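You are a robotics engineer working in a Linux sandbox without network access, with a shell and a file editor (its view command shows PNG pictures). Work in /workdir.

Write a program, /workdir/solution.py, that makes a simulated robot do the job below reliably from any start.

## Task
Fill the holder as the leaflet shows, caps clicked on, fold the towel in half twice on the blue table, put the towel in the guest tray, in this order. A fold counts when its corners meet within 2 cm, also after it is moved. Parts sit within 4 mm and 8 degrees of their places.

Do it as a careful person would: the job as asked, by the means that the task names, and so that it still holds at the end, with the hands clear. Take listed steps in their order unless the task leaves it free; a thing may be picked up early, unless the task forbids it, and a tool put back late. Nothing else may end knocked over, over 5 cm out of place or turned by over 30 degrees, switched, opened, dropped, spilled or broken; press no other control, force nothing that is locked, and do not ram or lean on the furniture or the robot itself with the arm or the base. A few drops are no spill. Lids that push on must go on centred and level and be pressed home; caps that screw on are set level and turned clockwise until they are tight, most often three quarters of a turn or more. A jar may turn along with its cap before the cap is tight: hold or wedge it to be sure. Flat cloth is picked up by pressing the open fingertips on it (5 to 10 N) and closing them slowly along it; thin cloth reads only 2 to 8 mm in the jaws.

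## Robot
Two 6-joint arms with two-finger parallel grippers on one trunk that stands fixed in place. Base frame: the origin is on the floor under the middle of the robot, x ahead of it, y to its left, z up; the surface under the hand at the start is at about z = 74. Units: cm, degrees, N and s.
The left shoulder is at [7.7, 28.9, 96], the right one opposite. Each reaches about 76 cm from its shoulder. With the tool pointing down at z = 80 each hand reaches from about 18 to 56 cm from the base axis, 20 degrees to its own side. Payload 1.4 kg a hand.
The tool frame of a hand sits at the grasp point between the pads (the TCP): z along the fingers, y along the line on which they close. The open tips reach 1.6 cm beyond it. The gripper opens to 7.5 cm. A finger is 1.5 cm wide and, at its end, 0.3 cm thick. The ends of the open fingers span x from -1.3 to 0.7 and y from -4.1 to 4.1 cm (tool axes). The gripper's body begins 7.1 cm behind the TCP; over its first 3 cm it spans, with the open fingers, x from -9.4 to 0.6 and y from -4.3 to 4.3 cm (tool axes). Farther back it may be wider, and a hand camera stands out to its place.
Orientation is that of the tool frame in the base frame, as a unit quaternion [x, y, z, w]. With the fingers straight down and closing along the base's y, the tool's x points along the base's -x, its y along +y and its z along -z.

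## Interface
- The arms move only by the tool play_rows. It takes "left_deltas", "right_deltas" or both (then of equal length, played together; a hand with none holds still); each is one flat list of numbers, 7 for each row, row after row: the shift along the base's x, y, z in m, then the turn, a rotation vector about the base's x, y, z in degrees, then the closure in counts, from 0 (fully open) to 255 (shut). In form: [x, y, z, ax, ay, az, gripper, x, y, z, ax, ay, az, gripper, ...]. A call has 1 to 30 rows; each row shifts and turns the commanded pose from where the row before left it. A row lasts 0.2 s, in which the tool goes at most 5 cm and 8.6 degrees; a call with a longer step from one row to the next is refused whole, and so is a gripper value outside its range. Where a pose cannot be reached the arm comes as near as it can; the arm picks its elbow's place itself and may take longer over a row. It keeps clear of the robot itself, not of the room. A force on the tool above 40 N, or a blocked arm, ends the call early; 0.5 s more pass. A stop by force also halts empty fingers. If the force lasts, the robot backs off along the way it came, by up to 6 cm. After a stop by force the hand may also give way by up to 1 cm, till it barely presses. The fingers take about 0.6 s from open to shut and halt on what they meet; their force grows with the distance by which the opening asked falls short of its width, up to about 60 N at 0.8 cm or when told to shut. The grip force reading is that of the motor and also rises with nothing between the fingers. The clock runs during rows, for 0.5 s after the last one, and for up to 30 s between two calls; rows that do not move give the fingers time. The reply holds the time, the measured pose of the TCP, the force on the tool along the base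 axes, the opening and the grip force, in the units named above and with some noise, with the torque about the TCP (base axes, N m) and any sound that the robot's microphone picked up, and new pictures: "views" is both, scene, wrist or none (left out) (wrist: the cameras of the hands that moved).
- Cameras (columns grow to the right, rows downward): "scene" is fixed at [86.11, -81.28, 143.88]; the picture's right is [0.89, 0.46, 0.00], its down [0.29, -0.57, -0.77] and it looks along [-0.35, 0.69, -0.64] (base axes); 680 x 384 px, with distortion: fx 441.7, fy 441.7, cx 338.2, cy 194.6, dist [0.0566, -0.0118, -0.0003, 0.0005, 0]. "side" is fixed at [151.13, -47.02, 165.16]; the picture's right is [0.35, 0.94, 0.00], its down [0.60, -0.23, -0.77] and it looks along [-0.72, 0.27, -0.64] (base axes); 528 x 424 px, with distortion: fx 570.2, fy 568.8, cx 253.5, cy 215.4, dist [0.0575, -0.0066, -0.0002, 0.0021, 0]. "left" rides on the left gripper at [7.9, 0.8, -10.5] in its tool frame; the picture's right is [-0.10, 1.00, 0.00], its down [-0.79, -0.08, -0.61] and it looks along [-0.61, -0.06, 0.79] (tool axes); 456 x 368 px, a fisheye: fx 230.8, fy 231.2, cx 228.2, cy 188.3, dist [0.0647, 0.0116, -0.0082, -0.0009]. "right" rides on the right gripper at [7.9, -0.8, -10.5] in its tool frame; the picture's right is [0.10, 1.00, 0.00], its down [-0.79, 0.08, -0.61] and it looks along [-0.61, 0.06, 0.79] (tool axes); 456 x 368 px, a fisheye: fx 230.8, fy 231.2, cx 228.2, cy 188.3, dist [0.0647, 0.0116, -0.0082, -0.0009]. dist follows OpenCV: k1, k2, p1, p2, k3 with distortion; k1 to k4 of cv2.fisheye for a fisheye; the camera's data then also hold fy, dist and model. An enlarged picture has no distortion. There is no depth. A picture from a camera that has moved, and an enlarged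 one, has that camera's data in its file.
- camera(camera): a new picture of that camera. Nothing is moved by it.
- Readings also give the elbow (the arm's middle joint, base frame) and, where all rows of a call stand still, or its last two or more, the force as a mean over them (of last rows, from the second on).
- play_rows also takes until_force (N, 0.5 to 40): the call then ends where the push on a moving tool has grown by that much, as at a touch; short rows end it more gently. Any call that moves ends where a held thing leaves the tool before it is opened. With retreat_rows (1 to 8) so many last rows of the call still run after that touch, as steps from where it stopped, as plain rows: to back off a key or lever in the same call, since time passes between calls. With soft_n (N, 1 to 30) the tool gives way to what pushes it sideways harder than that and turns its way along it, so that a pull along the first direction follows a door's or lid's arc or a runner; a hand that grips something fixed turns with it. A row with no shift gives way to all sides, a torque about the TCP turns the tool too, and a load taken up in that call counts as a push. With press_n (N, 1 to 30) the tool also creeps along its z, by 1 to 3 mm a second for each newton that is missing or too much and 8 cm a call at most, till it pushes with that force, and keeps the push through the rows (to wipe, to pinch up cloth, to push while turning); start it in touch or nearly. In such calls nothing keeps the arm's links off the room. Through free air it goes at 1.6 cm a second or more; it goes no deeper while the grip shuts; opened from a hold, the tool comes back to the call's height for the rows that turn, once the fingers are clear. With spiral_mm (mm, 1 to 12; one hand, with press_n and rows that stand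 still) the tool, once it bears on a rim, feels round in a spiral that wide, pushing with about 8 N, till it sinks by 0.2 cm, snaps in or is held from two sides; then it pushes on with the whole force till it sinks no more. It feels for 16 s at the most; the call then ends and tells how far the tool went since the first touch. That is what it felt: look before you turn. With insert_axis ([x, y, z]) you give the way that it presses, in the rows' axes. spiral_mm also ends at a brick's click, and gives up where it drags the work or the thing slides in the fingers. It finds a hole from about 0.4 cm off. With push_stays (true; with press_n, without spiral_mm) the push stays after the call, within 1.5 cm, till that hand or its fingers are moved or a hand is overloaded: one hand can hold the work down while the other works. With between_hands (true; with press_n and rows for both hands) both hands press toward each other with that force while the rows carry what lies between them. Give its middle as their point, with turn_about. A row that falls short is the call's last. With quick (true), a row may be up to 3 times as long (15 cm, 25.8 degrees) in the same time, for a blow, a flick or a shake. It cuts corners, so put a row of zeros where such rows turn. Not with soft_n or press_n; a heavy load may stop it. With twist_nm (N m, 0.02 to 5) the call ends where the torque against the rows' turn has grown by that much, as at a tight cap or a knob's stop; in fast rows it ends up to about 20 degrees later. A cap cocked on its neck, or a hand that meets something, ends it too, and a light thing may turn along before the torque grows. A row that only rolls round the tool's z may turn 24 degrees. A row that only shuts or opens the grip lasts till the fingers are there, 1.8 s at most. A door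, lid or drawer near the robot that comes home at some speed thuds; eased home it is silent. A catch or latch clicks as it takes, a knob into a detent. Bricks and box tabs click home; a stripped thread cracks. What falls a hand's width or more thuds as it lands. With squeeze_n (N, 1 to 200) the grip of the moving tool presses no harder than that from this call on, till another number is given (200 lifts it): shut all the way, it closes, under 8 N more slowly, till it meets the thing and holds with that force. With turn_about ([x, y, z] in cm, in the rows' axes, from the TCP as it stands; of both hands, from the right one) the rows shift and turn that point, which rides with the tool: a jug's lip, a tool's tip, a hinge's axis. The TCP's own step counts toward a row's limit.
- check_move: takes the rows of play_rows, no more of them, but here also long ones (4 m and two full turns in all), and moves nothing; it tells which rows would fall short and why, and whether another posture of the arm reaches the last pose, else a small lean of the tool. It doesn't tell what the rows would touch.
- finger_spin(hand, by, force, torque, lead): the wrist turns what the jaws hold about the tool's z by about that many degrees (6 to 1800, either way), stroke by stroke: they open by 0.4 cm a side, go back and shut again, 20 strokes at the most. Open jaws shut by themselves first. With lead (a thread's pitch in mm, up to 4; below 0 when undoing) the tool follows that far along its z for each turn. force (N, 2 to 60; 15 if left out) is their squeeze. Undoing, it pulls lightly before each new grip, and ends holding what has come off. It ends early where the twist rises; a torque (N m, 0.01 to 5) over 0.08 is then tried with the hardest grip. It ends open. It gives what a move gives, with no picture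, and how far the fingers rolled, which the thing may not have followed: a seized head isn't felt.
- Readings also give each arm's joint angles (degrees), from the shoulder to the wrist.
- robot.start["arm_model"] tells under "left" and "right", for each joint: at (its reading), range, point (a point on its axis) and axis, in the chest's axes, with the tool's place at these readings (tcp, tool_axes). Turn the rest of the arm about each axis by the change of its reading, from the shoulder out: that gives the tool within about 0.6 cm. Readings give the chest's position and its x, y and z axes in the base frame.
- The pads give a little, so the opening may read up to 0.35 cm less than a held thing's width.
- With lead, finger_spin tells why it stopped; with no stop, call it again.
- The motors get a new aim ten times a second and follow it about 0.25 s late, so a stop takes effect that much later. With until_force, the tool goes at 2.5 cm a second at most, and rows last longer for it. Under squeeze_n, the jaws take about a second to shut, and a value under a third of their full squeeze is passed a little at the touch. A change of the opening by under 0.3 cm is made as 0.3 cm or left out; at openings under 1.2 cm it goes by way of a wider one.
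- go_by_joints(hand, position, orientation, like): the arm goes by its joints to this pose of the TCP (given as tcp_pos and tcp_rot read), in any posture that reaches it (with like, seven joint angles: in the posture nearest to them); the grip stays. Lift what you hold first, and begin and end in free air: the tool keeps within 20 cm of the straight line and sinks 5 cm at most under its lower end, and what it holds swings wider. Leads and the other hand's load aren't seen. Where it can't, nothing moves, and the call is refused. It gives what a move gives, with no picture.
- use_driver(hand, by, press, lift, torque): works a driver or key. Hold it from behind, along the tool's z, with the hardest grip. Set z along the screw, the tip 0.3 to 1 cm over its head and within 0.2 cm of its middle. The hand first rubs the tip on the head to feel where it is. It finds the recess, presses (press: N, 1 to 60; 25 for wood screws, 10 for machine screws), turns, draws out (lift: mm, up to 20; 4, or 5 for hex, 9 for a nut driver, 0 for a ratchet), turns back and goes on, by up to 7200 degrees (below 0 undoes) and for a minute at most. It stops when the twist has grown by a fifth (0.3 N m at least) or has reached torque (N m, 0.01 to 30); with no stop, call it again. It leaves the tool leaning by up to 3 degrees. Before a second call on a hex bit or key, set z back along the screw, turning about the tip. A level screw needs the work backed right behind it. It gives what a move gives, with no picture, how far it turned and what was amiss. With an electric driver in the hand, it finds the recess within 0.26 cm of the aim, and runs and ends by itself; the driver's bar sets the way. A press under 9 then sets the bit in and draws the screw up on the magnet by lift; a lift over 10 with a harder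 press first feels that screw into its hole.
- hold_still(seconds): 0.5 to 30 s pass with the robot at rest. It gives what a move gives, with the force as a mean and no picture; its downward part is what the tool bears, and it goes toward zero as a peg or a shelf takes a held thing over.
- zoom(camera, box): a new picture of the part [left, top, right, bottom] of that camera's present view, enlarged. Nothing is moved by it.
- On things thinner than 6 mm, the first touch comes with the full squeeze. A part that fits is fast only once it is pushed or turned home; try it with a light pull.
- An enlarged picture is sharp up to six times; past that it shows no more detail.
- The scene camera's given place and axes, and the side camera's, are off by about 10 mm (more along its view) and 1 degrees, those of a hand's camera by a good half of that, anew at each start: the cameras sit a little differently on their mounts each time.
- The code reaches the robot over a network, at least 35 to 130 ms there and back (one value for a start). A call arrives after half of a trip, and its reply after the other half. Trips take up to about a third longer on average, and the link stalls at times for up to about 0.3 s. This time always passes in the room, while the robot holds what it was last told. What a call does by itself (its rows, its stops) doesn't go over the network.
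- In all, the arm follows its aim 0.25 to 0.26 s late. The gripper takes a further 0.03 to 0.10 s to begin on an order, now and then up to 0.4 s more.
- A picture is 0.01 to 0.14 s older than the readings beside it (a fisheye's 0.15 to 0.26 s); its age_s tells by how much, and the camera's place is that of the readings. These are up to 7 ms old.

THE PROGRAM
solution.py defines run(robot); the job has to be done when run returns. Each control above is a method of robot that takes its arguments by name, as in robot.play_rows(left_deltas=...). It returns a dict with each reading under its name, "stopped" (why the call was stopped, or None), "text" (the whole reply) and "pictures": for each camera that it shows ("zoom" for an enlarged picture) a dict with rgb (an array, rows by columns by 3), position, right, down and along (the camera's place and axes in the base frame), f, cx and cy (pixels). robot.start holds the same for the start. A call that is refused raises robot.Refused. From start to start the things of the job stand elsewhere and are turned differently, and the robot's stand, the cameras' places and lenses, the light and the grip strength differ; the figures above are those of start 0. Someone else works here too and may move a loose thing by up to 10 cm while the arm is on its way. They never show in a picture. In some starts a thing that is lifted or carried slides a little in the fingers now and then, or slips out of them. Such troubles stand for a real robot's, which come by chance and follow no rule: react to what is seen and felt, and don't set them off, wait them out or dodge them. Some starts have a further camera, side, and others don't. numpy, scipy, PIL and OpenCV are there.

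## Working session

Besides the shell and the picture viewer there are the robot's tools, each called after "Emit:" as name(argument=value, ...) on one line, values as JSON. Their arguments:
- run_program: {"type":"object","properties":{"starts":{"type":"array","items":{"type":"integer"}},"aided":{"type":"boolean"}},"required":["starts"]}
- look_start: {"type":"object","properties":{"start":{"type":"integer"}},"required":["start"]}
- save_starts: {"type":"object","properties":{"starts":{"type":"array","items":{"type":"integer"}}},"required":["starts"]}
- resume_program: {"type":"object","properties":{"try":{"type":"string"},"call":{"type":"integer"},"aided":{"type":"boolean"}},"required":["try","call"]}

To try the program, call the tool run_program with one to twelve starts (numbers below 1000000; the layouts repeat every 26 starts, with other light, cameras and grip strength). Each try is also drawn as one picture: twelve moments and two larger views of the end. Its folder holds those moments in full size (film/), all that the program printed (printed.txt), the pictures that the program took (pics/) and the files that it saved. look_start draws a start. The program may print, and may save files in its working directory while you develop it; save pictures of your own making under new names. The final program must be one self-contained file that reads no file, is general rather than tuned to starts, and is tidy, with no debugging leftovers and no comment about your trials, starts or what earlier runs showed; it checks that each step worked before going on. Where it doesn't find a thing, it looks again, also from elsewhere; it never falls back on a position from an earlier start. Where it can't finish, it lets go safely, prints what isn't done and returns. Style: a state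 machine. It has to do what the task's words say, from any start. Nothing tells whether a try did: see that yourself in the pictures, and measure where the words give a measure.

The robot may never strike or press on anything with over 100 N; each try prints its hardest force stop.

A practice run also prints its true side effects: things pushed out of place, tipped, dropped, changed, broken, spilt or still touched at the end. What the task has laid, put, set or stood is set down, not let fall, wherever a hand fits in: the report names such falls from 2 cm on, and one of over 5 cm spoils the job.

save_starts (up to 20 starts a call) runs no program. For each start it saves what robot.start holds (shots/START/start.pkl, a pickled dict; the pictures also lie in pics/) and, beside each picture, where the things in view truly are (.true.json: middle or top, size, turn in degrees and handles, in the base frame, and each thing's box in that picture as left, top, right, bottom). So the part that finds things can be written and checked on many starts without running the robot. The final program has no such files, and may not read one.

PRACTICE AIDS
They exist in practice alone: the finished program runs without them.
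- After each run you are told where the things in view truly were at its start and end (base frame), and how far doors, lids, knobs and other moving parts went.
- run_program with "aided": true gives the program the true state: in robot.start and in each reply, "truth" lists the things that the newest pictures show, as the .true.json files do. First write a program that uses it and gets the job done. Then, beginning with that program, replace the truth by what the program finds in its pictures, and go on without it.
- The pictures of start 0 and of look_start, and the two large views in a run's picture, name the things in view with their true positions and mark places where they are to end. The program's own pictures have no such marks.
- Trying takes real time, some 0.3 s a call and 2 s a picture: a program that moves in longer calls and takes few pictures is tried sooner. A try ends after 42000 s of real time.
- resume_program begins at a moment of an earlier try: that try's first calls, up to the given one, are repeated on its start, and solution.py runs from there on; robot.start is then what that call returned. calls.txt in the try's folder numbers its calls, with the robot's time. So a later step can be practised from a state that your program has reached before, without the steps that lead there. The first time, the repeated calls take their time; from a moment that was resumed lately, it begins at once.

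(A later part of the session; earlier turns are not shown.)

```bash
cd /workdir && cat src/i_folding.py; ./tl 056
```

```text
# ---------------------------------------------------------------------------------------------
# Handling the towel
# ---------------------------------------------------------------------------------------------

def nip_of(arm):
    return place(arm.pose @ shift(NIP))


def holds_cloth(arm):
    return arm.load is None and arm.closure > 250 and arm.gap > 0.08 and arm.reading('finger_force') > 1.5


def sweep(paths, speed=3.0, held=True):
    """Leads the fingertips of one hand or both through their poses, in step."""
    ways = {arm: np.concatenate([[arm.command], arm.linkage.tool(arm.aim_for(np.array(poses)))]) @ shift(NIP)
            for arm, poses in paths.items()}
    steps = np.array([difference(way[:-1], way[1:]) for way in ways.values()])
    time = np.r_[0, np.cumsum(np.maximum(norm(steps[..., :3]) / speed, norm(steps[..., 3:]) / 7).max(0) + 1e-6)]
    moments = np.interp(eased(int(np.ceil(1.32 * time[-1]))) * time[-1], time, np.arange(len(time)))
    legs = np.minimum(moments.astype(int), len(time) - 2)
    rows = {arm: arm.rows(np.concatenate([between(way[leg], way[leg + 1], [moment - leg]) for leg, moment in zip(legs, moments)])
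                          @ shift(-NIP)) for arm, way in ways.items()}
    reply = next(iter(paths)).link.play(rows)
    if reply['stopped']:
        raise Trouble(f'the hands stopped: {reply["stopped"]}')
    if held and not all(map(holds_cloth, paths)):
        raise Trouble('the towel has slipped from the fingers')


def nip_hem(arm, grip, hem, stance):
    """Presses the open fingertips down astride a hem and closes them slowly while the inner one stands still."""
    closed = np.linspace(0, grip.opening - 0.8, 11)
    outer_finger = hem.frames(stroke(grip.along, grip.CLEAR - closed, 0, np.linspace(*grip.leans, 11), 0))
    poses = outer_finger @ shift(np.outer((closed - grip.opening) / 2, [0, hem.side, 0])) @ stance
    arm.line(raised(poses[0], 4))
    arm.approach(raised(poses[0], 1.5))
    arm.line(poses[0], 0.7)
    press = dict(press_n=6, insert_axis=[0, 0, -1])
    arm.grip(grip.opening, 3, squeeze_n=200, **press)
    rows = arm.rows(poses)
    rows[:, 2], rows[:, 6] = 0, closure_for(grip.opening - closed[1:])
    arm.link.play({arm: rows}, **press)
    arm.link.play({arm: np.c_[np.zeros((2, 6)), [255, 255]]})
    if not holds_cloth(arm):
        arm.grip(grip.opening)
        raise Trouble('the fingers have missed the towel')


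def pinch(course, footprint):
    """Takes hold of the tip at which a course begins."""
    arm, grip, poses = course.arm, course.grip, course.poses()
    arm.rise()
    arm.travel(poses[2], grip.opening)
    if not footprint.still_there(arm.look()):
        raise Trouble('the towel has been moved')
    nip_hem(arm, grip, course.hem, inverse(course.hem.frames(grip.start)[1]) @ poses[0])


def look_at_corner(arm, grip, corner, pose):
    arm.rise()
    arm.travel(pose, grip.opening)
    seen = corner.fitted([arm.look()], grip.layers)
    if seen.score < FLAT - 0.15:
        raise Trouble('a corner of the towel does not lie as it did')
    return seen


def grip_edge(arm, grip, corner, poses):
    """Looks at a corner from the first pose and pinches the hem beside it in the stance of the second."""
    seen = look_at_corner(arm, grip, corner, poses[0])
    nip_hem(arm, grip, seen, inverse(corner.frames(grip.start)[1]) @ poses[1])
    return seen


def release(arms, opening=3.0):
    """Opens slowly, so that the hem unbends, and goes straight up."""
    arms[0].link.play({arm: np.c_[np.zeros((6, 6)), np.linspace(arm.closure, closure_for(opening), 7)[1:]] for arm in arms})
    for arm in arms:
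        arm.rise(1.5)


def stretch(arms):
    """Draws the hands apart till the towel is taut between them, and eases off. Gives their distance."""
    left, right = arms
    way = unit((nip_of(left) - nip_of(right)) * (1, 1, 0))

    def widen(by):
        left.link.play({arm: [np.r_[way * by / 400 * arm.linkage.side, 0, 0, 0, 255]] * 2 for arm in arms})
        return norm(nip_of(left) - nip_of(right))

    spans = [0, widen(1.5)]
    while spans[-1] - spans[-2] > 0.8 and spans[-1] < DIAGONAL - 3:
        spans.append(widen(1.5))
    if not all(map(holds_cloth, arms)):
        raise Trouble('the towel has slipped from the fingers')
    return spans[-1] - 0.3


def spread_out(courses, footprint, site, depth):
    for course in courses:
        pinch(course, footprint)
    sweep({course.arm: course.poses()[1:] for course in courses})
    lay_out([course.arm for course in courses], site, depth)


def lay_out(arms, site, depth):
    """Draws the hanging towel taut and lays it out away from the robot."""
    span = stretch(arms)
    for height in np.arange(np.clip(LONG * SHORT / (span + 3) + 3, 27, 37), 22, -2):
        courses = [Course.along(arm, 3, (end, spreading_stroke(height, depth)), swivels=SWIVELS_ON_CLOTH)
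                   for arm, end in zip(arms, Corner.pair(site, span))]
        if all(np.isfinite(course.cost) for course in courses):
            break
    sweep({course.arm: course.poses()[:1] for course in courses})
    sweep({course.arm: course.poses()[1:] for course in courses}, 2.5)
    release(arms)


def shake_out(course, footprint):
    """Lets the towel hang from one hand, which untangles it, and lays it down at full length."""
    arm, poses = course.arm, course.poses()
    arm.other.park()
    pinch(course, footprint)
    sweep({arm: poses[1:7]}, 4)
    sweep({arm: poses[7:]})
    release([arm])


def fold_lengthwise(courses, corners, site):
    """Hangs the towel from the ends of a long edge, lays half of it down and sets these corners on the lower ones.

    Gives the middle of the strip's open side; if the lower edge does not come to lie flat, the towel is left hanging.
    """
    arms = [course.arm for course in courses]
    for course, corner in zip(courses, corners):
        grip_edge(course.arm, SHEET_GRIP, corner, course.poses())
    sweep({course.arm: course.poses()[2:len(PEEL) + 1] for course in courses})
    span, lower = stretch(arms), Corner.pair(site)

    def follow(rows, speed):
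        sweep({course.arm: Course.along(course.arm, 3, (end, rows)).poses(course.costs.argmin())
               for course, end in zip(courses, Corner.pair(edge_between(*lower), span))}, speed)

    follow(FIRST_FOLD[:-3], 2)
    for rows, reach, speed in ((FIRST_FOLD[-3:-1], 6, 1.5), (FIRST_FOLD[-1:], 2.5, 1)):
        seen = [corner.fitted([arm.look()], 1, reach, 20) for arm, corner in zip(arms, lower)]
        if min(corner.score for corner in seen) < FLAT - 0.1 or abs(norm(seen[0].point - seen[1].point) - LONG) > 1.5:
            follow(FIRST_FOLD[[-5, -7, -9, 0]], 2)
            return None
        lower = Corner.pair(edge_between(*seen))
        follow(rows, speed)
    release(arms)
    return edge_between(*lower)


def fold_across(arms, flap, end):
    """Flips one end of the strip onto the other."""
    course = min((Course.along(arm, STRIP_GRIP.opening, (flap, SECOND_FOLD)) for arm in arms), key=lambda course: course.cost)
    arm, stance, poses = course.arm, course.costs.argmin(), course.poses()
    arm.other.park()
    end = look_at_corner(arm, STRIP_GRIP, end, poses[0])
    flap = grip_edge(arm, STRIP_GRIP, flap, poses[1:])
    arc = SECOND_FOLD[3:]
    from_flap, to_end = flap.frames(arc), Corner(end.pose @ shift([0, flap.side * LONG, 0]), flap.side).frames(arc)
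    frames = np.concatenate([between(a, b, [share]) for a, b, share in zip(from_flap, to_end, np.linspace(0, 1, len(arc)))])
    sweep({arm: Course(arm, frames, arc[:, 4], 3).poses(stance)}, 2.5)
    release([arm])


def take_stack(arms, corner):
    """Lifts the folded towel by the end with its corners. Gives the arm and its stance."""
    courses = [Course.along(arm, STACK_GRIP.opening, (corner, LIFT_STACK)) for arm in arms]
    costs = np.array([course.costs + Berth(course.arm, corner.side).costs for course in courses])
    index, stance = np.unravel_index(costs.argmin(), costs.shape)
    if np.isinf(costs.min()):
        raise Trouble('no arm reaches from the towel to the tray')
    arm, poses = arms[index], courses[index].poses(stance)
    arm.other.park()
    grip_edge(arm, STACK_GRIP, corner, poses)
    sweep({arm: poses[2:]})
    return arm, stance


def lay_stack(arm, side, stance):
    """Swings the hanging stack over the tray and lays it in. Gives the heading of its short edges."""
    scene = arm.scene
    for _ in range(3):
        poses = Berth(arm, side).poses(stance)
        swing = np.linspace(arm.angles, arm.reach(poses[0])[0], 7)[1:]
        sweep({arm: arm.drift @ arm.calibration.true_links(arm.hand, swing)[:, 6]})
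        if not scene.tray_moved([arm.look()] + fixed_views(arm.link, scene)):
            break
    sweep({arm: poses[1:]}, 2)
    release([arm], 4.0)
    return azimuth(poses[-1][:3, 1]) - 90


def put_down(arms):
    """Lowers whatever the hands still hold as far as there is room, and lets go of it."""
    paths = {}
    for arm in arms:
        lowest = load_foot(arm)[2] if arm.load else nip_of(arm)[2] - 3
        way = raised(arm.pose, np.linspace(0, min(0, TABLE_Z - lowest), 24))
        free = np.isfinite(effort(arm, way, 3.5))
        paths[arm] = way[[np.argmin(np.r_[free[1:], False])]]
    sweep(paths, held=False)
    for arm in arms:
        arm.load = None
    release(arms, 4.2)



### 056_start52
291 A234 open 0.24 [x x* x c3 x] | R1 c2:7.1 0.4 
310 A441 open 0.42 [c2 x* x* c3*] | L1 c0:3.5 0.26 | TROUBLE the fingers have missed the towel 
339 A430 open 0.41 [c2* x* x c3*] | L1 c3:0.8 0.23 | R1 c2:0.6 0.2 | stretch 37.7 z [80.1 75.7 100.9 102.2] 
383 A979 open 0.97 [c1* c2* c3* c0*] | look L 0.91 moved [0.1 -0.1 0 ] {0: [1.2,0.0,0.3]} | grip_edge L gap 0.23 nip [1 -2.4 1.1] tilt -28 {0: [0.8,-2.3,1.1]} | look R 1.00 moved [-0.6 -0.1 -2 ] {1: [1.4,-0.3,0.3]} | grip_edge R gap 0.2 nip [2.4 -0.7 0.2] tilt 29 {1: [2.4,-0.5,0.9]} | stretch 38.2 z [99.6 100.1 74.9 79.4] | lower 1.00 moved [0.1 3.9 -9 ] {0: [3.6,-2.8,7.3],3: [1.2,0.1,0.8]} | lower 0.79 moved [-3.9 0.7 -9 ] {2: [-0.7,-0.6,0.6]} | lower 0.94 moved [-0.1 0.3 -4 ] {0: [2.3,-0.8,3.5],3: [1.1,0.1,0.8]} | lower 0.97 moved [-1.7 -1 -4 ] {1: [3.3,-2.5,3.8],2: [1.3,-0.5,0.6]} | REL [1.1, 1.5] 
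425 A535 open 0.53 | box [14.1 40.8] tray -50.4 | look R 0.98 moved [-0.3 0.1 0 ] {1: [2.0,-1.8,1.8],2: [1.2,-0.5,0.6]} | look R 0.98 moved [0.2 -1.6 1 ] {0: [2.5,0.2,1.3],3: [1.4,0.3,0.8]} | grip_edge R gap 0.4 nip [7.4 -2.4 0.3] tilt 22 {0: [4.1,-0.0,2.4],3: [2.7,0.3,1.4]} | REL [3.0, 1.1, 2.9, 0.9, 2.1, 1.3] 
443 A280 open 0.29 | box [14.1 21.1] tray -34.4 | look R 0.67 moved [-1.7 0.5 0 ] {0: [4.7,0.6,0.3],1: [4.0,-2.2,0.9],2: [3.6,-1.1,0.4],3: [2.9,-1.7,0.7]} | grip_edge R gap 0.92 nip [6.5 -4.8 1.3] tilt 38 {} | REL [1.9, 0.6, 2.5, 1.8, 2.5, 2.3] 
468 A304 open 0.28 | box [15.1 22.1] tray -1.6 
### 056_start53
236 A252 open 0.25 [x c2 x* c3 x*] | L1 c0:2.0 0.41 
255 A464 open 0.46 [c0* x c2 x* x] | L2 c2:1.2 0.38 | R2 c0:0.3 0.32 | stretch 44.3 z [102.8 83.7 103.3 87.5] 
291 A594 open 0.6 [c3* c0 c2 c1*] | L2 c2:1.2 0.78 | R2 c0:0.6 0.3 | stretch 44.0 z [102.2 82.2 103.3 84.5] 
326 A607 open 0.61 [c3* c0 c2 c1*] | L2 c2:1.4 0.41 | R2 c0:1.3 0.81 | stretch 44.6 z [102.2 83.1 102.4 84.9] 
362 A604 open 0.61 [c3* c0 c2 c1*] | L2 c2:1.4 0.86 | R2 c0:1.2 0.27 | TROUBLE the hands stopped: stopped in row 5 (R hand): the held thing L 
390 A613 open 0.61 [c3* c0 c2 c1*] | L1 c3:1.1 0.27 
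409 A589 open 0.58 [c3* x* c1* x] | L1 c1:1.4 0.22 | R1 c0:7.6 0.3 | stretch 41.6 z [93.9 103.1 81 90 ] 
447 A713 open 0.7 [c3* x* c1* c2*] | look L 0.97 moved [0.1 -0.1 0 ] {2: [-0.1,-0.1,0.3]} | grip_edge L gap 0.22 nip [1 -1.7 0.7] tilt -12 {2: [-0.2,-1.4,0.3]} | look R 0.93 moved [0 1.2 -10 ] {3: [1.7,0.9,0.3]} | grip_edge R gap 0.49 nip [2.7 -2 0.8] tilt 15 {3: [2.2,-1.6,1.4]} | stretch 36.7 z [81.9 79.6 101 101.3] | lower 0.89 moved [4.3 -1.7 7 ] {1: [0.2,0.0,0.3],2: [-0.2,0.4,9.5]} | lower 0.97 moved [3.3 -0.6 -2 ] {0: [0.3,0.2,0.3],3: [1.1,-2.2,9.0]} | lower 1.05 moved [-2.6 -0.7 8 ] {1: [0.1,-0.1,0.3],2: [3.3,-1.1,5.6]} | lower 0.99 moved [0 0.5 -1 ] {0: [0.3,0.2,0.3],3: [1.3,-1.0,5.2]} | REL [1.0, 2.7] 
483 A473 open 0.47 | box [13 40.5] tray -52.8 | look L 0.97 moved [0 0.5 -1 ] {0: [1.7,-1.1,0.3],3: [2.2,-0.2,1.2]} | look L 0.87 moved [-0.2 -1.9 15 ] {1: [2.7,0.2,0.3],2: [-0.0,-0.5,0.3]} | grip_edge L gap 0.38 nip [7.4 -3.9 0.5] tilt 14 {2: [1.0,-0.2,0.3]} | REL [1.0, 2.5, 1.5, 2.2, 1.5, 2.2] 
504 A246 open 0.24 | box [13 20.3] tray -34.3 | look R 0.97 moved [-0.5 0 2 ] {0: [2.8,-1.1,0.3],1: [3.8,-2.1,3.2],2: [1.4,-1.5,5.6],3: [3.1,-0.0,1.1]} | grip_edge R gap 0.97 nip [5.7 -5.6 0.7] tilt 14 {} | REL [1.7, 2.5, 0.9, 1.8, 1.8, 2.5] 
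529 A254 open 0.26 | box [13.4 20.2] tray 0.5 
### 056_start54
240 A239 open 0.23 [x x c3* x* x c2] | L1 c0:1.6 0.4 
257 A462 open 0.45 [c1* x* x x*] | L1 c0:1.1 0.26 | R1 c1:1.1 0.2 | TROUBLE the hands stopped: stopped in row 10 (R hand): the held thing  
288 A508 open 0.5 [c1* x c2* c3 x c0] | L2 c0:0.5 0.32 | R1 c2:1.1 0.26 | stretch 43.7 z [101.1 86.8 100.6 85.8] 
330 A448 open 0.44 [c2 c0 c3* c1*] | L2 c0:0.6 0.48 | R2 c2:0.3 0.44 | stretch 44.6 z [102.2 86 101.8 85.8] 
371 A565 open 0.57 [c1 c2 c0 c3*] | L2 c0:1.4 0.2 | R2 c2:2.4 0.36 | stretch 44.7 z [100.6 83.5 100.9 81.7] 
405 A608 open 0.6 [c1* c2 c0* c3*] | L1 c0:1.6 0.28 
423 A592 open 0.59 [c1* x* c0* c3*] | L1 c0:1.4 0.32 | R1 c2:1.6 0.36 | stretch 44.5 z [102.5 85.8 100.1 83.9] 
459 A594 open 0.59 [c1* c2* c0* c3*] | L1 c0:1.5 0.32 | R1 c2:2.7 0.32 | stretch 44.4 z [100.5 89.3 102.4 82.5] 
493 A561 open 0.56 [x* c2 c0 c3*] | L2 c0:1.2 0.64 | R1 c1:1.5 0.28 | stretch 37.3 z [101.9 97.9 82.7 78 ] 
530 A814 open 0.8 [c2* x* x* c3*] | look L 0.96 moved [0.5 -0.2 -1 ] {3: [0.3,-0.2,1.2]} | grip_edge L gap 0.36 nip [1.8 -1.2 0.2] tilt -3 {3: [0.7,-1.0,1.2]} | look R 0.99 moved [-0.5 0.3 -3 ] {2: [0.0,-0.2,0.4]} | grip_edge R gap 0.22 nip [2.5 -2.8 0.7] tilt 22 {2: [1.3,-3.0,0.6]} | stretch 38.1 z [77.7 77.5 99.7 100.3] | lower 1.02 moved [-0.8 0.8 -6 ] {0: [0.2,-0.4,0.9]} | lower 0.98 moved [-3.7 0.2 -4 ] {1: [0.1,-0.2,0.3]} | lower 0.87 moved [-0.1 0.2 -1 ] {0: [0.3,-0.2,0.9],3: [0.9,-1.5,4.5]} | lower 0.91 moved [0 -0.3 -2 ] {1: [0.1,-0.2,0.3],2: [0.3,-1.1,3.7]} | REL [0.7, 0.2] 
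571 A507 open 0.51 | box [13.5 40.1] tray -47.4 | look L 0.97 moved [0.2 0.4 -2 ] {1: [0.2,-0.6,0.3],2: [0.0,-0.6,1.8]} | look L 0.96 moved [0.4 -0.4 1 ] {0: [0.6,-0.3,0.7],3: [0.1,-0.8,1.5]} | grip_edge L gap 0.4 nip [7.1 -2.5 0.5] tilt 14 {0: [2.4,0.0,0.9],3: [1.1,-0.3,2.0]} | REL [1.5, 0.5, 0.7, 0.9, 1.1, 0.9] 
589 A259 open 0.26 | box [13.2 20.6] tray -27.6 | look L 0.79 moved [-0.8 0.6 -3 ] {0: [1.6,-1.5,2.3],1: [1.3,-0.9,0.3],2: [0.9,-0.6,1.1],3: [1.4,-0.0,1.3]} | grip_edge L gap 1.2 nip [5.6 -5 0.8] tilt 14 {1: [3.1,-1.9,0.3],2: [2.8,-1.7,1.5],3: [2.4,-2.4,2.2]} | REL [1.4, 0.3, 0.8, 0.9, 1.0, 1.1] 
617 A258 open 0.26 | box [13.4 20.6] tray 0.2 
### 056_start56
306 A246 open 0.24 [x c2 x* x c3 x] | L1 c2:8.0 0.39 
323 A420 open 0.42 [c2* x* c1 x* x*] | L1 c0:0.8 0.44 | TROUBLE the fingers have missed the towel 
352 A422 open 0.41 [x* c2 x* c1* x*] | L1 c3:7.5 0.39 | R1 c1:5.9 0.34 | stretch 37.6 z [87.9 87.9 99.6 98 ] | REL [1.4, 2.3] 
387 A493 open 0.48 [x* x* x* c0*] | L1 c0:1.0 0.39 | R1 c2:0.7 0.18 | stretch 38.2 z [103 95.5 81.3 86 ] 
422 A560 open 0.54 [c2* x* x* c3*] | L1 c0:5.3 0.65 | R1 c2:1.7 0.23 | stretch 40.8 z [97.7 87 100.8 92.9] 
459 A325 open 0.32 [c0* x x x x] | L1 c2:1.2 0.26 
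476 A407 open 0.4 [c2 x c1 x* c3*] | L1 c3:1.6 0.23 | R2 c2:1.0 0.23 | stretch 38.2 z [80.5 77 101.5 101.5] 
512 A783 open 0.76 [x* x* x* c0*] | L1 c3:4.7 0.39 | R1 c2:2.3 0.42 | stretch 37.2 z [86.2 83.5 102.4 101.8] 
548 A648 open 0.62 [x* x* x* c0*] | L1 c3:4.9 0.49 | R1 c2:2.8 0.34 | stretch 37.5 z [86.2 84.7 101.9 101.4] 
583 A610 open 0.59 [x* x* x* c0*] | L1 c3:5.3 0.44 | R1 c2:1.3 0.26 | stretch 38.4 z [86.6 79.2 100.3 101.2] 
619 A693 open 0.68 [c1* x* x c0*] | look L 0.89 moved [0.1 -0.7 6 ] {0: [-0.1,0.7,0.3]} | grip_edge L gap 0.31 nip [2.1 -1 0.5] tilt 6 {0: [0.3,-0.6,0.5]} | look R 1.00 moved [-0.4 0.3 -2 ] {1: [-0.1,-0.4,0.3]} | grip_edge R gap 0.18 nip [2.4 -2.4 0.4] tilt 45 {1: [0.9,-2.6,0.9]} | stretch 38.3 z [100.8 99.7 75.1 79.3] | lower 0.99 moved [-2.8 0.9 -4 ] {3: [-0.3,0.1,0.3]} | lower 0.88 moved [-2.3 1.3 -8 ] {1: [4.9,0.7,7.5],2: [2.7,-0.9,0.3]} | lower 0.96 moved [-0.1 -0.2 -4 ] {0: [0.7,-0.4,5.4],3: [-0.3,0.2,0.3]} | lower 0.81 moved [0.4 0.1 2 ] {1: [-0.4,-1.3,4.1],2: [2.4,-0.7,0.3]} | REL [0.2, 4.9] 
656 A477 open 0.47 | box [13.1 40.3] tray -58.9 | look L 0.99 moved [1.3 1.2 0 ] {1: [-0.3,-1.0,1.7],2: [4.6,-1.6,0.3]} | look L 0.96 moved [-0.1 -0.6 2 ] {0: [0.3,0.3,1.7],3: [0.2,0.5,0.3]} | grip_edge L gap 0.91 nip [6.9 -2.8 0.4] tilt 6 {0: [0.9,-0.0,1.6],3: [1.3,0.1,0.3]} | REL [2.5, 4.8, 1.5, 4.6, 4.9, 1.0] 
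674 A251 open 0.24 | box [12.6 21.8] tray -40.0 [c0 x x x] | L2 c2:15.2 0.83 
695 A280 open 0.28 [x x x x* c2*] 
### 056_start57
247 A242 open 0.24 [x x c3 x x x] | R2 c3:0.4 0.76 
268 A470 open 0.48 [c2 c1 x c3 x] | L2 c3:0.6 0.39 | R1 c1:0.9 0.11 | stretch 44.8 z [83 102.7 99.2 103.3] 
306 A475 open 0.48 [c0* c1 x c3* x] | L1 c3:1.2 0.25 | R2 c1:0.7 0.22 | stretch 44.0 z [83.1 103.1 81.9 103.6] 
341 A616 open 0.61 [c2* c1 c3 c0*] | TROUBLE the fingers have missed the towel 
359 A623 open 0.61 [c2* c1 c3 c0*] | L2 c3:0.7 0.25 | R2 c1:1.1 0.25 | stretch 44.2 z [82.7 103.5 82.6 103.5] 
395 A596 open 0.59 [c0* c2* c1 c3*] | L1 c3:1.4 0.28 
418 A560 open 0.54 [c0* c3 x x*] | L2 c1:1.1 0.56 | R2 c3:2.2 0.84 | stretch 44.3 z [81.4 100.4 87.1 102.5] 
453 A614 open 0.6 [c3 x c2* c0*] | L2 c1:2.5 0.42 | R2 c3:0.5 0.22 | stretch 44.6 z [81.7 102.9 86.8 102.4] 
489 A624 open 0.61 [c3 c1 c2* c0*] | L2 c1:0.4 0.28 | R2 c3:0.7 0.31 | stretch 44.7 z [82.1 101.7 86.1 103 ] 
525 A621 open 0.62 [c3 c1 c2* c0*] | L1 c1:2.3 0.45 | R2 c3:0.6 0.25 | stretch 44.5 z [82.4 100.1 87.8 102.8] 
562 A636 open 0.63 [c0* c3 x* c2*] | L1 c1:1.3 0.87 
581 A576 open 0.57 [x* x* x c2*] | L1 c3:0.9 0.45 | R1 c1:1.1 1.34 | stretch 44.5 z [86.3 76.1 71.5 103.3] 
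628 A443 open 0.45 [c1 c3 x c2*] 
### 056_start59
372 A267 open 0.24 [x x x x c3 x*] | L1 c0:1.5 0.38 
390 A373 open 0.36 [x x* x*] | L1 c1:2.9 0.31 
407 A478 open 0.46 [x c1 x x* c3*] | L1 c3:1.6 0.23 | R1 c2:2.5 0.25 | stretch 39.9 z [79.9 82.9 96.2 103.6] 
450 A691 open 0.69 [c0* c1* c2* c3*] | look L 1.01 moved [-0.1 -0.3 1 ] {0: [0.5,-0.1,0.3]} | TROUBLE the fingers have missed the towel 
466 A701 open 0.69 [c1* c2* c3* c0*] | look L 0.95 moved [0.2 -0.4 2 ] {0: [0.7,0.0,0.3]} | grip_edge L gap 0.23 nip [2 -2.4 0.2] tilt 6 {0: [1.7,-2.2,0.4]} | look R 0.99 moved [-0.4 0.2 -1 ] {1: [0.6,-0.2,0.3]} | grip_edge R gap 0.23 nip [2.8 -1.7 0.4] tilt 38 {1: [2.1,-1.7,0.5]} | stretch 37.9 z [101.5 99 75.9 79.1] | lower 1.00 moved [-2.7 0.9 -3 ] {3: [0.2,-0.1,0.3]} | lower 0.94 moved [-3.6 -0.4 -3 ] {2: [0.4,-0.5,0.7]} | lower 0.88 moved [-0.2 0.2 0 ] {0: [1.4,-1.0,5.4],3: [0.3,-0.0,0.3]} | lower 0.81 moved [-0.3 -0.1 -2 ] {1: [0.2,-1.4,2.8],2: [0.7,-0.1,0.7]} | REL [0.8, 1.0] 
502 A523 open 0.51 | box [13.7 40.6] tray -57.9 | look L 0.98 moved [-0.4 0.8 -1 ] {1: [0.6,-0.5,1.0],2: [1.6,-0.7,0.5]} | look L 0.99 moved [0.4 -0.2 1 ] {0: [0.5,-0.1,1.8],3: [1.3,0.0,0.3]} | grip_edge L gap 0.85 nip [6.7 -3.4 0.3] tilt 5 {0: [1.5,-0.3,1.9],3: [2.9,-0.4,0.3]} | REL [2.0, 1.2, 1.5, 0.9, 1.3, 2.0] 
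521 A271 open 0.27 | box [14.2 20.8] tray -39.7 | look R 0.84 moved [-1.7 -0.5 -4 ] {0: [3.0,-0.2,1.6],1: [1.9,-1.2,0.5],2: [3.1,-1.4,0.4],3: [3.7,-2.1,2.7]} | grip_edge R gap 0.81 nip [6.1 -5.3 0.9] tilt 37 {} | REL [1.8, 1.6, 1.6, 0.3, 2.0, 1.6] 
547 A279 open 0.25 | box [14.8 23.5] tray -0.1 [c0 x x x] | TROUBLE no tip of the towel is within reach 
551 A304 open 0.25 [x x x x] | TROUBLE no tip of the towel is within reach 
555 A300 open 0.25 [x x x c3] | TROUBLE no tip of the towel is within reach 
559 A303 open 0.25 [c1 x x x] | TROUBLE no tip of the towel is within reach 
563 A302 open 0.25 [x x x x] | TROUBLE no tip of the towel is within reach 
567 A298 open 0.25 [x x x x] | TROUBLE no tip of the towel is within reach 
571 A301 open 0.25 [c1 x x x] | TROUBLE no tip of the towel is within reach 
575 A297 open 0.25 [x x x x] 
### 056_start60
251 A272 open 0.26 [c2* x x c3* x x x] | L2 c2:2.1 0.23 
276 A478 open 0.47 [c0* x x x c2* c1*] | L1 c2:1.1 0.26 | R1 c0:1.6 0.23 | stretch 44.6 z [102.8 82.2 102.8 82.2] 
320 A628 open 0.63 [c0* c2 c1* c3*] | L2 c2:1.1 0.23 | R1 c0:1.6 0.26 | stretch 44.8 z [103.5 81.4 101.1 81.9] 
364 A620 open 0.62 [c0* c2 c1* c3*] | look L 1.00 moved [0.2 -0.1 0 ] {1: [-0.2,-0.0,0.4]} | grip_edge L gap 0.2 nip [2.7 -1.5 0.3] tilt 30 {1: [1.4,-1.1,1.0]} | look R 0.75 moved [0.1 0.1 -1 ] {0: [-0.7,-1.0,0.9]} | grip_edge R gap 0.86 nip [1.9 -1.2 0.1] tilt 13 {0: [-0.2,-0.9,1.2]} | stretch 37.4 z [101.4 100.1 74.9 79.5] | lower 0.80 moved [-4.3 -0.5 7 ] {2: [-1.6,-0.1,0.3]} | lower 1.01 moved [-1.8 -3 8 ] {3: [-0.3,-0.5,0.3]} | lower 0.93 moved [-1.1 0.8 3 ] {1: [0.8,-1.5,3.8],2: [-0.1,-0.1,0.3]} | lower 1.03 moved [-0.3 0 1 ] {0: [-0.0,-1.8,5.1],3: [-0.2,-0.2,0.3]} | REL [1.0, 0.8] 
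407 A495 open 0.5 | box [13.5 40.3] tray -43.6 | look L 0.96 moved [0.8 0.6 -1 ] {0: [-0.6,-0.5,1.5],3: [0.3,-0.0,0.3]} | look L 0.94 moved [-0.3 -0.4 4 ] {1: [-0.2,-0.7,1.6],2: [0.4,-0.1,0.3]} | grip_edge L gap 0.4 nip [7.2 -2.9 0.3] tilt 14 {1: [1.1,-0.5,1.7],2: [2.3,-0.1,0.3]} | REL [0.8, 1.8, 0.9, 1.3, 1.2, 0.7] 
426 A257 open 0.26 | box [13.2 20.5] tray -26.1 | look R 0.91 moved [0 0.1 0 ] {0: [-0.1,-0.8,0.9],1: [0.4,-0.1,1.7],2: [0.5,-1.9,2.4],3: [0.8,-0.6,0.3]} | grip_edge R gap 0.89 nip [5.1 -6 1 ] tilt -3 {0: [1.2,-2.8,2.4],1: [1.1,-3.0,4.0],3: [3.5,-3.4,1.1]} | REL [2.1, 1.8, 0.4, 2.5, 1.4, 2.3] 
455 A226 open 0.24 | box [13.1 20.2] tray 0.2 
### 056_start64
266 A282 open 0.25 [x c2* x c3 x x] | R2 c2:2.5 0.24 
286 A490 open 0.51 [c0* x x x* x x] | L1 c2:6.8 0.27 | R1 c0:1.8 0.19 | stretch 45.0 z [102.1 91.1 97 81.7] 
333 A716 open 0.7 [c3* c0* x* c2*] | look L 0.99 moved [0 0 1.] {2: [-0.1,-0.9,0.6]} | grip_edge L gap 0.24 nip [2.6 -1.2 0.5] tilt 15 {2: [0.9,-2.0,0.5]} | look R 0.99 moved [0.3 0.1 -0 ] {3: [-0.2,0.5,0.3]} | grip_edge R gap 0.43 nip [1.7 -2.1 0 ] tilt -3 {3: [0.6,-0.9,1.2]} | stretch 39.2 z [76.6 76.2 100.1 101.4] | lower 0.89 moved [-4.7 -0.4 1 ] {1: [-0.5,-0.9,0.5]} | lower 1.00 moved [-4 -0.5 0 ] {0: [-0.1,0.7,0.3]} | lower 0.93 moved [-0.1 0 1 ] {1: [-0.4,-0.8,0.5],2: [-0.4,-1.6,4.1]} | lower 0.92 moved [0.6 -0.6 5 ] {0: [-0.7,0.0,0.3],3: [0.2,-0.2,5.3]} | REL [0.4, 0.7] 
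371 A512 open 0.5 | box [13.5 40.6] tray -60.3 | look L 0.96 moved [-0.1 0.3 1 ] {0: [-0.3,-0.1,0.3],3: [-0.5,0.2,1.7]} | look L 0.98 moved [-0.1 -1 4 ] {1: [0.4,-0.6,0.4],2: [-0.2,-0.8,0.8]} | grip_edge L gap 0.38 nip [7.4 -3.4 0.8] tilt 14 {1: [2.4,-1.3,1.1],2: [1.7,-1.6,2.9]} | REL [0.4, 1.6, 1.2, 0.7, 0.8, 1.6] 
390 A257 open 0.26 | box [12.9 20.6] tray -39.3 | look R 0.97 moved [-0.8 0.2 -2 ] {0: [0.3,-0.3,0.3],1: [1.2,-1.1,2.1],2: [0.7,0.4,1.9],3: [0.1,0.1,1.4]} | grip_edge R gap 1.27 nip [5.5 -5.7 0.6] tilt 13 {0: [2.0,-3.1,0.3],1: [2.3,-3.9,3.9],2: [2.5,-2.4,3.3],3: [2.1,-2.0,0.9]} | REL [1.0, 1.0, 1.5, 1.4, 2.0, 1.5] 
416 A252 open 0.27 | box [13.4 19.7] tray -0.1 
### 056_start66
241 A281 open 0.25 [x c1 c2 x x c3 c0*] | R1 c0:1.4 0.3 
260 A453 open 0.43 [c0* x c1 x*] | L1 c2:5.2 0.37 | R1 c0:1.8 0.22 | stretch 44.3 z [101.1 92.5 102.3 81.2] 
305 A707 open 0.68 [c3* c0* x x] | L2 c2:1.6 0.41 | R1 c3:1.6 0.15 | stretch 38.1 z [78.6 90.5 101.1 102.5] 
340 A711 open 0.68 [c0* x* x c1*] | look L 1.01 moved [0 -0.1 0 ] {1: [-0.2,0.1,0.6]} | grip_edge L gap 0.22 nip [2.2 -1.7 0.3] tilt 14 {1: [0.9,-1.2,1.2]} | look R 0.98 moved [-0.9 0.6 -3 ] {0: [0.1,-0.3,0.3]} | grip_edge R gap 0.22 nip [2.7 -1.7 0.4] tilt 38 {0: [1.6,-1.7,1.0]} | stretch 37.6 z [100.9 101.7 77.7 77.5] | lower 1.01 moved [-1.2 -0.7 -1 ] {2: [-0.0,0.2,0.3]} | lower 0.88 moved [-1.5 -1.8 1 ] {3: [-0.2,-0.7,0.7]} | lower 0.99 moved [-0.2 0.2 0 ] {1: [0.8,-0.7,5.5],2: [0.0,0.3,0.3]} | lower 0.87 moved [-0.2 -0.5 4 ] {0: [0.8,-2.2,4.6],3: [0.3,-0.6,0.7]} | REL [1.1, 0.5] 
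379 A512 open 0.51 | box [13.2 40.7] tray -50.4 | look R 0.96 moved [-0.9 0.3 -3 ] {0: [0.0,-0.6,1.0],3: [1.1,-0.2,0.7]} | look R 0.99 moved [0.2 -0.6 1 ] {1: [0.2,-0.3,2.0],2: [0.6,-0.1,0.3]} | grip_edge R gap 0.37 nip [8.1 -2.2 1 ] tilt 31 {1: [1.8,-0.1,2.5],2: [2.5,0.1,0.3]} | REL [1.1, 2.2, 0.6, 2.1, 1.7, 1.0] 
398 A267 open 0.27 | box [13.5 20.4] tray -31.7 | look R 0.95 moved [-1.1 -0.7 -1 ] {0: [1.5,-0.9,0.7],1: [1.6,-0.3,1.2],2: [1.9,-2.6,2.4],3: [2.6,-0.5,0.6]} | grip_edge R gap 1.11 nip [6 -4.7 1.3] tilt 37 {0: [2.9,-3.0,1.9],1: [2.9,-3.0,2.4]} | REL [1.2, 1.6, 0.5, 1.6, 1.1, 1.1] 
423 A275 open 0.26 | box [15.7 20.6] tray 0.5 
### 056_start70
321 A232 open 0.22 [x c2 x c3 x*] | L1 c0:1.1 0.44 
344 A544 open 0.54 [x c2 c1*] | L2 c2:0.6 0.32 | R2 c0:6.1 0.34 | stretch 44.5 z [100.6 82.6 102.9 102 ] 
382 A480 open 0.48 [c3* c0 x c2* c1*] | L1 c2:1.3 0.23 | TROUBLE the fingers have missed the towel 
411 A481 open 0.49 [c1* c3* c0 x c2] | L2 c2:1.0 0.23 | R2 c0:0.1 0.23 | stretch 45.3 z [103.7 82.6 103.3 92.7] 
445 A415 open 0.41 [c3* c0 x c2 c1*] | L2 c2:1.0 0.29 | R2 c0:0.2 0.23 | stretch 45.1 z [103.2 82.5 104 92.4] 
479 A432 open 0.43 [c3* c0 x c2 c1*] | L2 c2:0.7 0.21 
495 A711 open 0.7 [x* c2* x x x c0*] | TROUBLE the fingers have missed the towel 
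515 A712 open 0.7 [x* c2* x x c0*] | L1 c0:1.7 0.42 | R2 c2:1.7 0.23 | stretch 44.3 z [102.2 80 102.1 82.1] 
549 A640 open 0.63 [x* c2* c0* c3] | L1 c0:1.2 0.25 | R1 c2:1.0 0.21 | stretch 44.3 z [101.9 83.4 101.8 83 ] 
582 A509 open 0.5 [x* x c2* x* c0* c3*] | L1 c0:5.9 0.25 | R1 c1:0.6 0.27 | stretch 39.2 z [99.4 100.5 83.7 85.1] 
619 A625 open 0.61 [c2* x x* c3*] | look L 0.98 moved [-0.1 0.1 0 ] {0: [3.7,-2.5,1.7],3: [0.0,-0.3,0.4]} | grip_edge L gap 0.36 nip [1.8 -1.3 0.3] tilt -2 {0: [3.8,-2.4,2.0],3: [0.8,-0.7,1.3]} | look R 0.97 moved [-0.3 0.6 -4 ] {2: [0.3,-0.1,0.3]} | grip_edge R gap 0.25 nip [2.1 -1.7 0.6] tilt -2 {2: [0.8,-2.1,0.8]} | stretch 39.4 z [77.7 78.6 100.8 102.3] | lower 0.99 moved [-4.4 -0.1 1 ] {0: [0.1,-0.3,1.0]} | lower 1.01 moved [-2.3 -0.7 4 ] {1: [0.1,-0.4,0.3]} | lower 0.87 moved [0 0.3 -3 ] {0: [0.1,-0.2,1.0],3: [1.5,-0.1,6.5]} | lower 0.97 moved [0.1 -0.1 -1 ] {1: [0.0,-0.2,0.3],2: [1.1,-1.0,5.0]} | REL [0.5, 0.8] 
656 A518 open 0.51 | box [13.2 40.8] tray -43.2 | look L 0.96 moved [0 0.7 -2 ] {1: [0.6,-0.1,0.3],2: [0.2,-0.7,1.4]} | look L 0.92 moved [-0.3 -0.3 -1 ] {0: [0.9,-0.2,0.7],3: [0.6,0.2,1.6]} | grip_edge L gap 0.38 nip [5.8 -3.5 0.9] tilt -12 {0: [1.1,-1.2,1.2],3: [0.3,-0.9,2.2]} | REL [2.1, 0.7, 1.9, 2.3, 2.1, 1.6] 
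675 A267 open 0.27 | box [13.9 21.1] tray -25.9 | look R 0.77 moved [-0.8 0.3 -4 ] {0: [2.5,-2.3,2.3],1: [0.9,-1.3,0.3],2: [0.4,-1.8,1.1],3: [2.0,-0.2,1.4]} | grip_edge R gap 1.36 nip [5.2 -5.5 0.6] tilt -2 {1: [2.7,-3.0,0.6],2: [1.3,-3.6,2.2],3: [3.1,-3.1,2.3]} | REL [1.6, 0.5, 1.2, 2.2, 1.7, 1.7] 
700 A264 open 0.27 | box [14.3 20.7] tray 0.9 
### 056_start71
242 A221 open 0.21 [x x x c3 x* x] | L1 c0:1.6 0.73 
260 A471 open 0.46 [c0* x x c1* c2 x*] | TROUBLE the fingers have missed the towel 
274 A465 open 0.46 [x x x* x c1* c2 x*] | TROUBLE the fingers have missed the towel 
288 A464 open 0.46 [x x x x c1* c2 x*] | L1 c2:5.3 0.4 | R1 c0:8.9 0.26 | stretch 39.4 z [99.1 89.2 100.2 87.9] 
324 A343 open 0.33 [c3* x* x c2* x* c1] | L1 c2:4.8 0.27 | R1 c0:4.2 0.26 | stretch 42.5 z [98.5 91.6 92.3 85.1] 
365 A599 open 0.6 [c3* c0 x x* c2*] | L1 c2:1.4 0.26 
382 A472 open 0.45 [c2 x x x c3] | L2 c0:4.1 0.61 | R2 c2:0.7 0.82 | stretch 42.0 z [100.2 87.8 103.4 90.2] 
422 A518 open 0.51 [c2 x c0* c3* c1*] | L1 c0:0.6 0.26 | R2 c2:1.0 0.53 | stretch 44.9 z [102.7 84 102.4 83 ] 
461 A574 open 0.57 [c1* c2 c0 c3*] | L2 c0:0.4 0.26 | R2 c2:0.7 0.4 | stretch 44.0 z [102.2 83.6 102.3 81.1] 
494 A616 open 0.62 [c3* x c2 x c0] | L2 c0:0.6 0.21 | R2 c2:0.7 0.82 | stretch 44.9 z [101.6 86.6 99.7 82.2] 
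535 A629 open 0.63 [c1* c2 c0 c3*] | L2 c2:0.5 0.24 
553 A412 open 0.41 [c2 c0 x* x] | L2 c0:0.5 0.23 | R2 c2:0.7 0.42 | stretch 44.0 z [102 84.6 102.8 81.1] 
587 A598 open 0.61 [x* x x c0 c3*] 
### 056_start76| L1 c0:2.8 0.35 
1885 A292 open 0.29 [x x c2 x c3 c0* x] | L1 c0:0.8 0.24 
1905 A536 open 0.53 [c0 c3 c1* x*] | L1 c1:1.8 0.24 | R2 c0:0.6 0.62 | stretch 36.6 z [103.5 102.7 78.9 79.6] 
1945 A987 open 0.98 [c2* c3* c0* c1*] | look L 0.91 moved [0.2 -0.1 2 ] {2: [0.4,-0.1,0.3]} | grip_edge L gap 0.24 nip [1.7 -1 0.2] tilt -2 {2: [0.3,-1.3,0.3]} | look R 0.99 moved [-1 0.3 -4 ] {3: [0.7,0.0,0.3]} | grip_edge R gap 0.24 nip [2.1 -2.2 0.4] tilt -2 {3: [1.7,-1.6,1.4]} | stretch 39.3 z [77.4 78.5 100.3 100.6] | lower 1.02 moved [-2 1.2 -3 ] {1: [0.5,-0.2,0.4]} | lower 0.98 moved [-3.1 0.7 -1 ] {0: [0.7,0.0,0.3]} | lower 0.95 moved [-0.1 0.1 0 ] {1: [0.6,-0.1,0.4],2: [1.7,-0.6,4.4]} | lower 0.87 moved [0.1 -0.2 0 ] {0: [0.6,0.1,0.3],3: [1.6,-0.6,4.5]} | REL [0.3, 0.4] 
1985 A511 open 0.52 | box [13.1 40.3] tray -46.4 | look L 0.95 moved [-0.1 0.3 -1 ] {0: [1.0,-0.1,0.3],3: [1.3,-0.0,1.9]} | look L 0.99 moved [-0.1 -0.4 -0 ] {1: [0.7,-0.3,0.3],2: [0.8,-0.7,1.0]} | grip_edge L gap 0.7 nip [6.6 -3.6 0.3] tilt -3 {1: [2.7,-0.9,0.9],2: [2.3,-1.7,2.4]} | REL [0.4, 1.5, 2.3, 1.3, 1.6, 2.2] 
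2005 A260 open 0.27 | box [13.8 20.4] tray -27.7 | look R 1.00 moved [-0.6 0.2 -3 ] {0: [1.0,-0.4,0.3],1: [2.8,-1.8,3.1],2: [2.6,-0.3,2.0],3: [1.3,-0.2,1.6]} | grip_edge R gap 1.05 nip [4.9 -5.7 0.8] tilt -11 {0: [2.4,-2.9,1.1],2: [3.0,-3.7,4.7],3: [2.6,-2.2,2.4]} | REL [0.4, 1.4, 2.3, 1.6, 1.9, 2.2] 
2030 A260 open 0.27 | box [13.9 20 ] tray 0.2 
```

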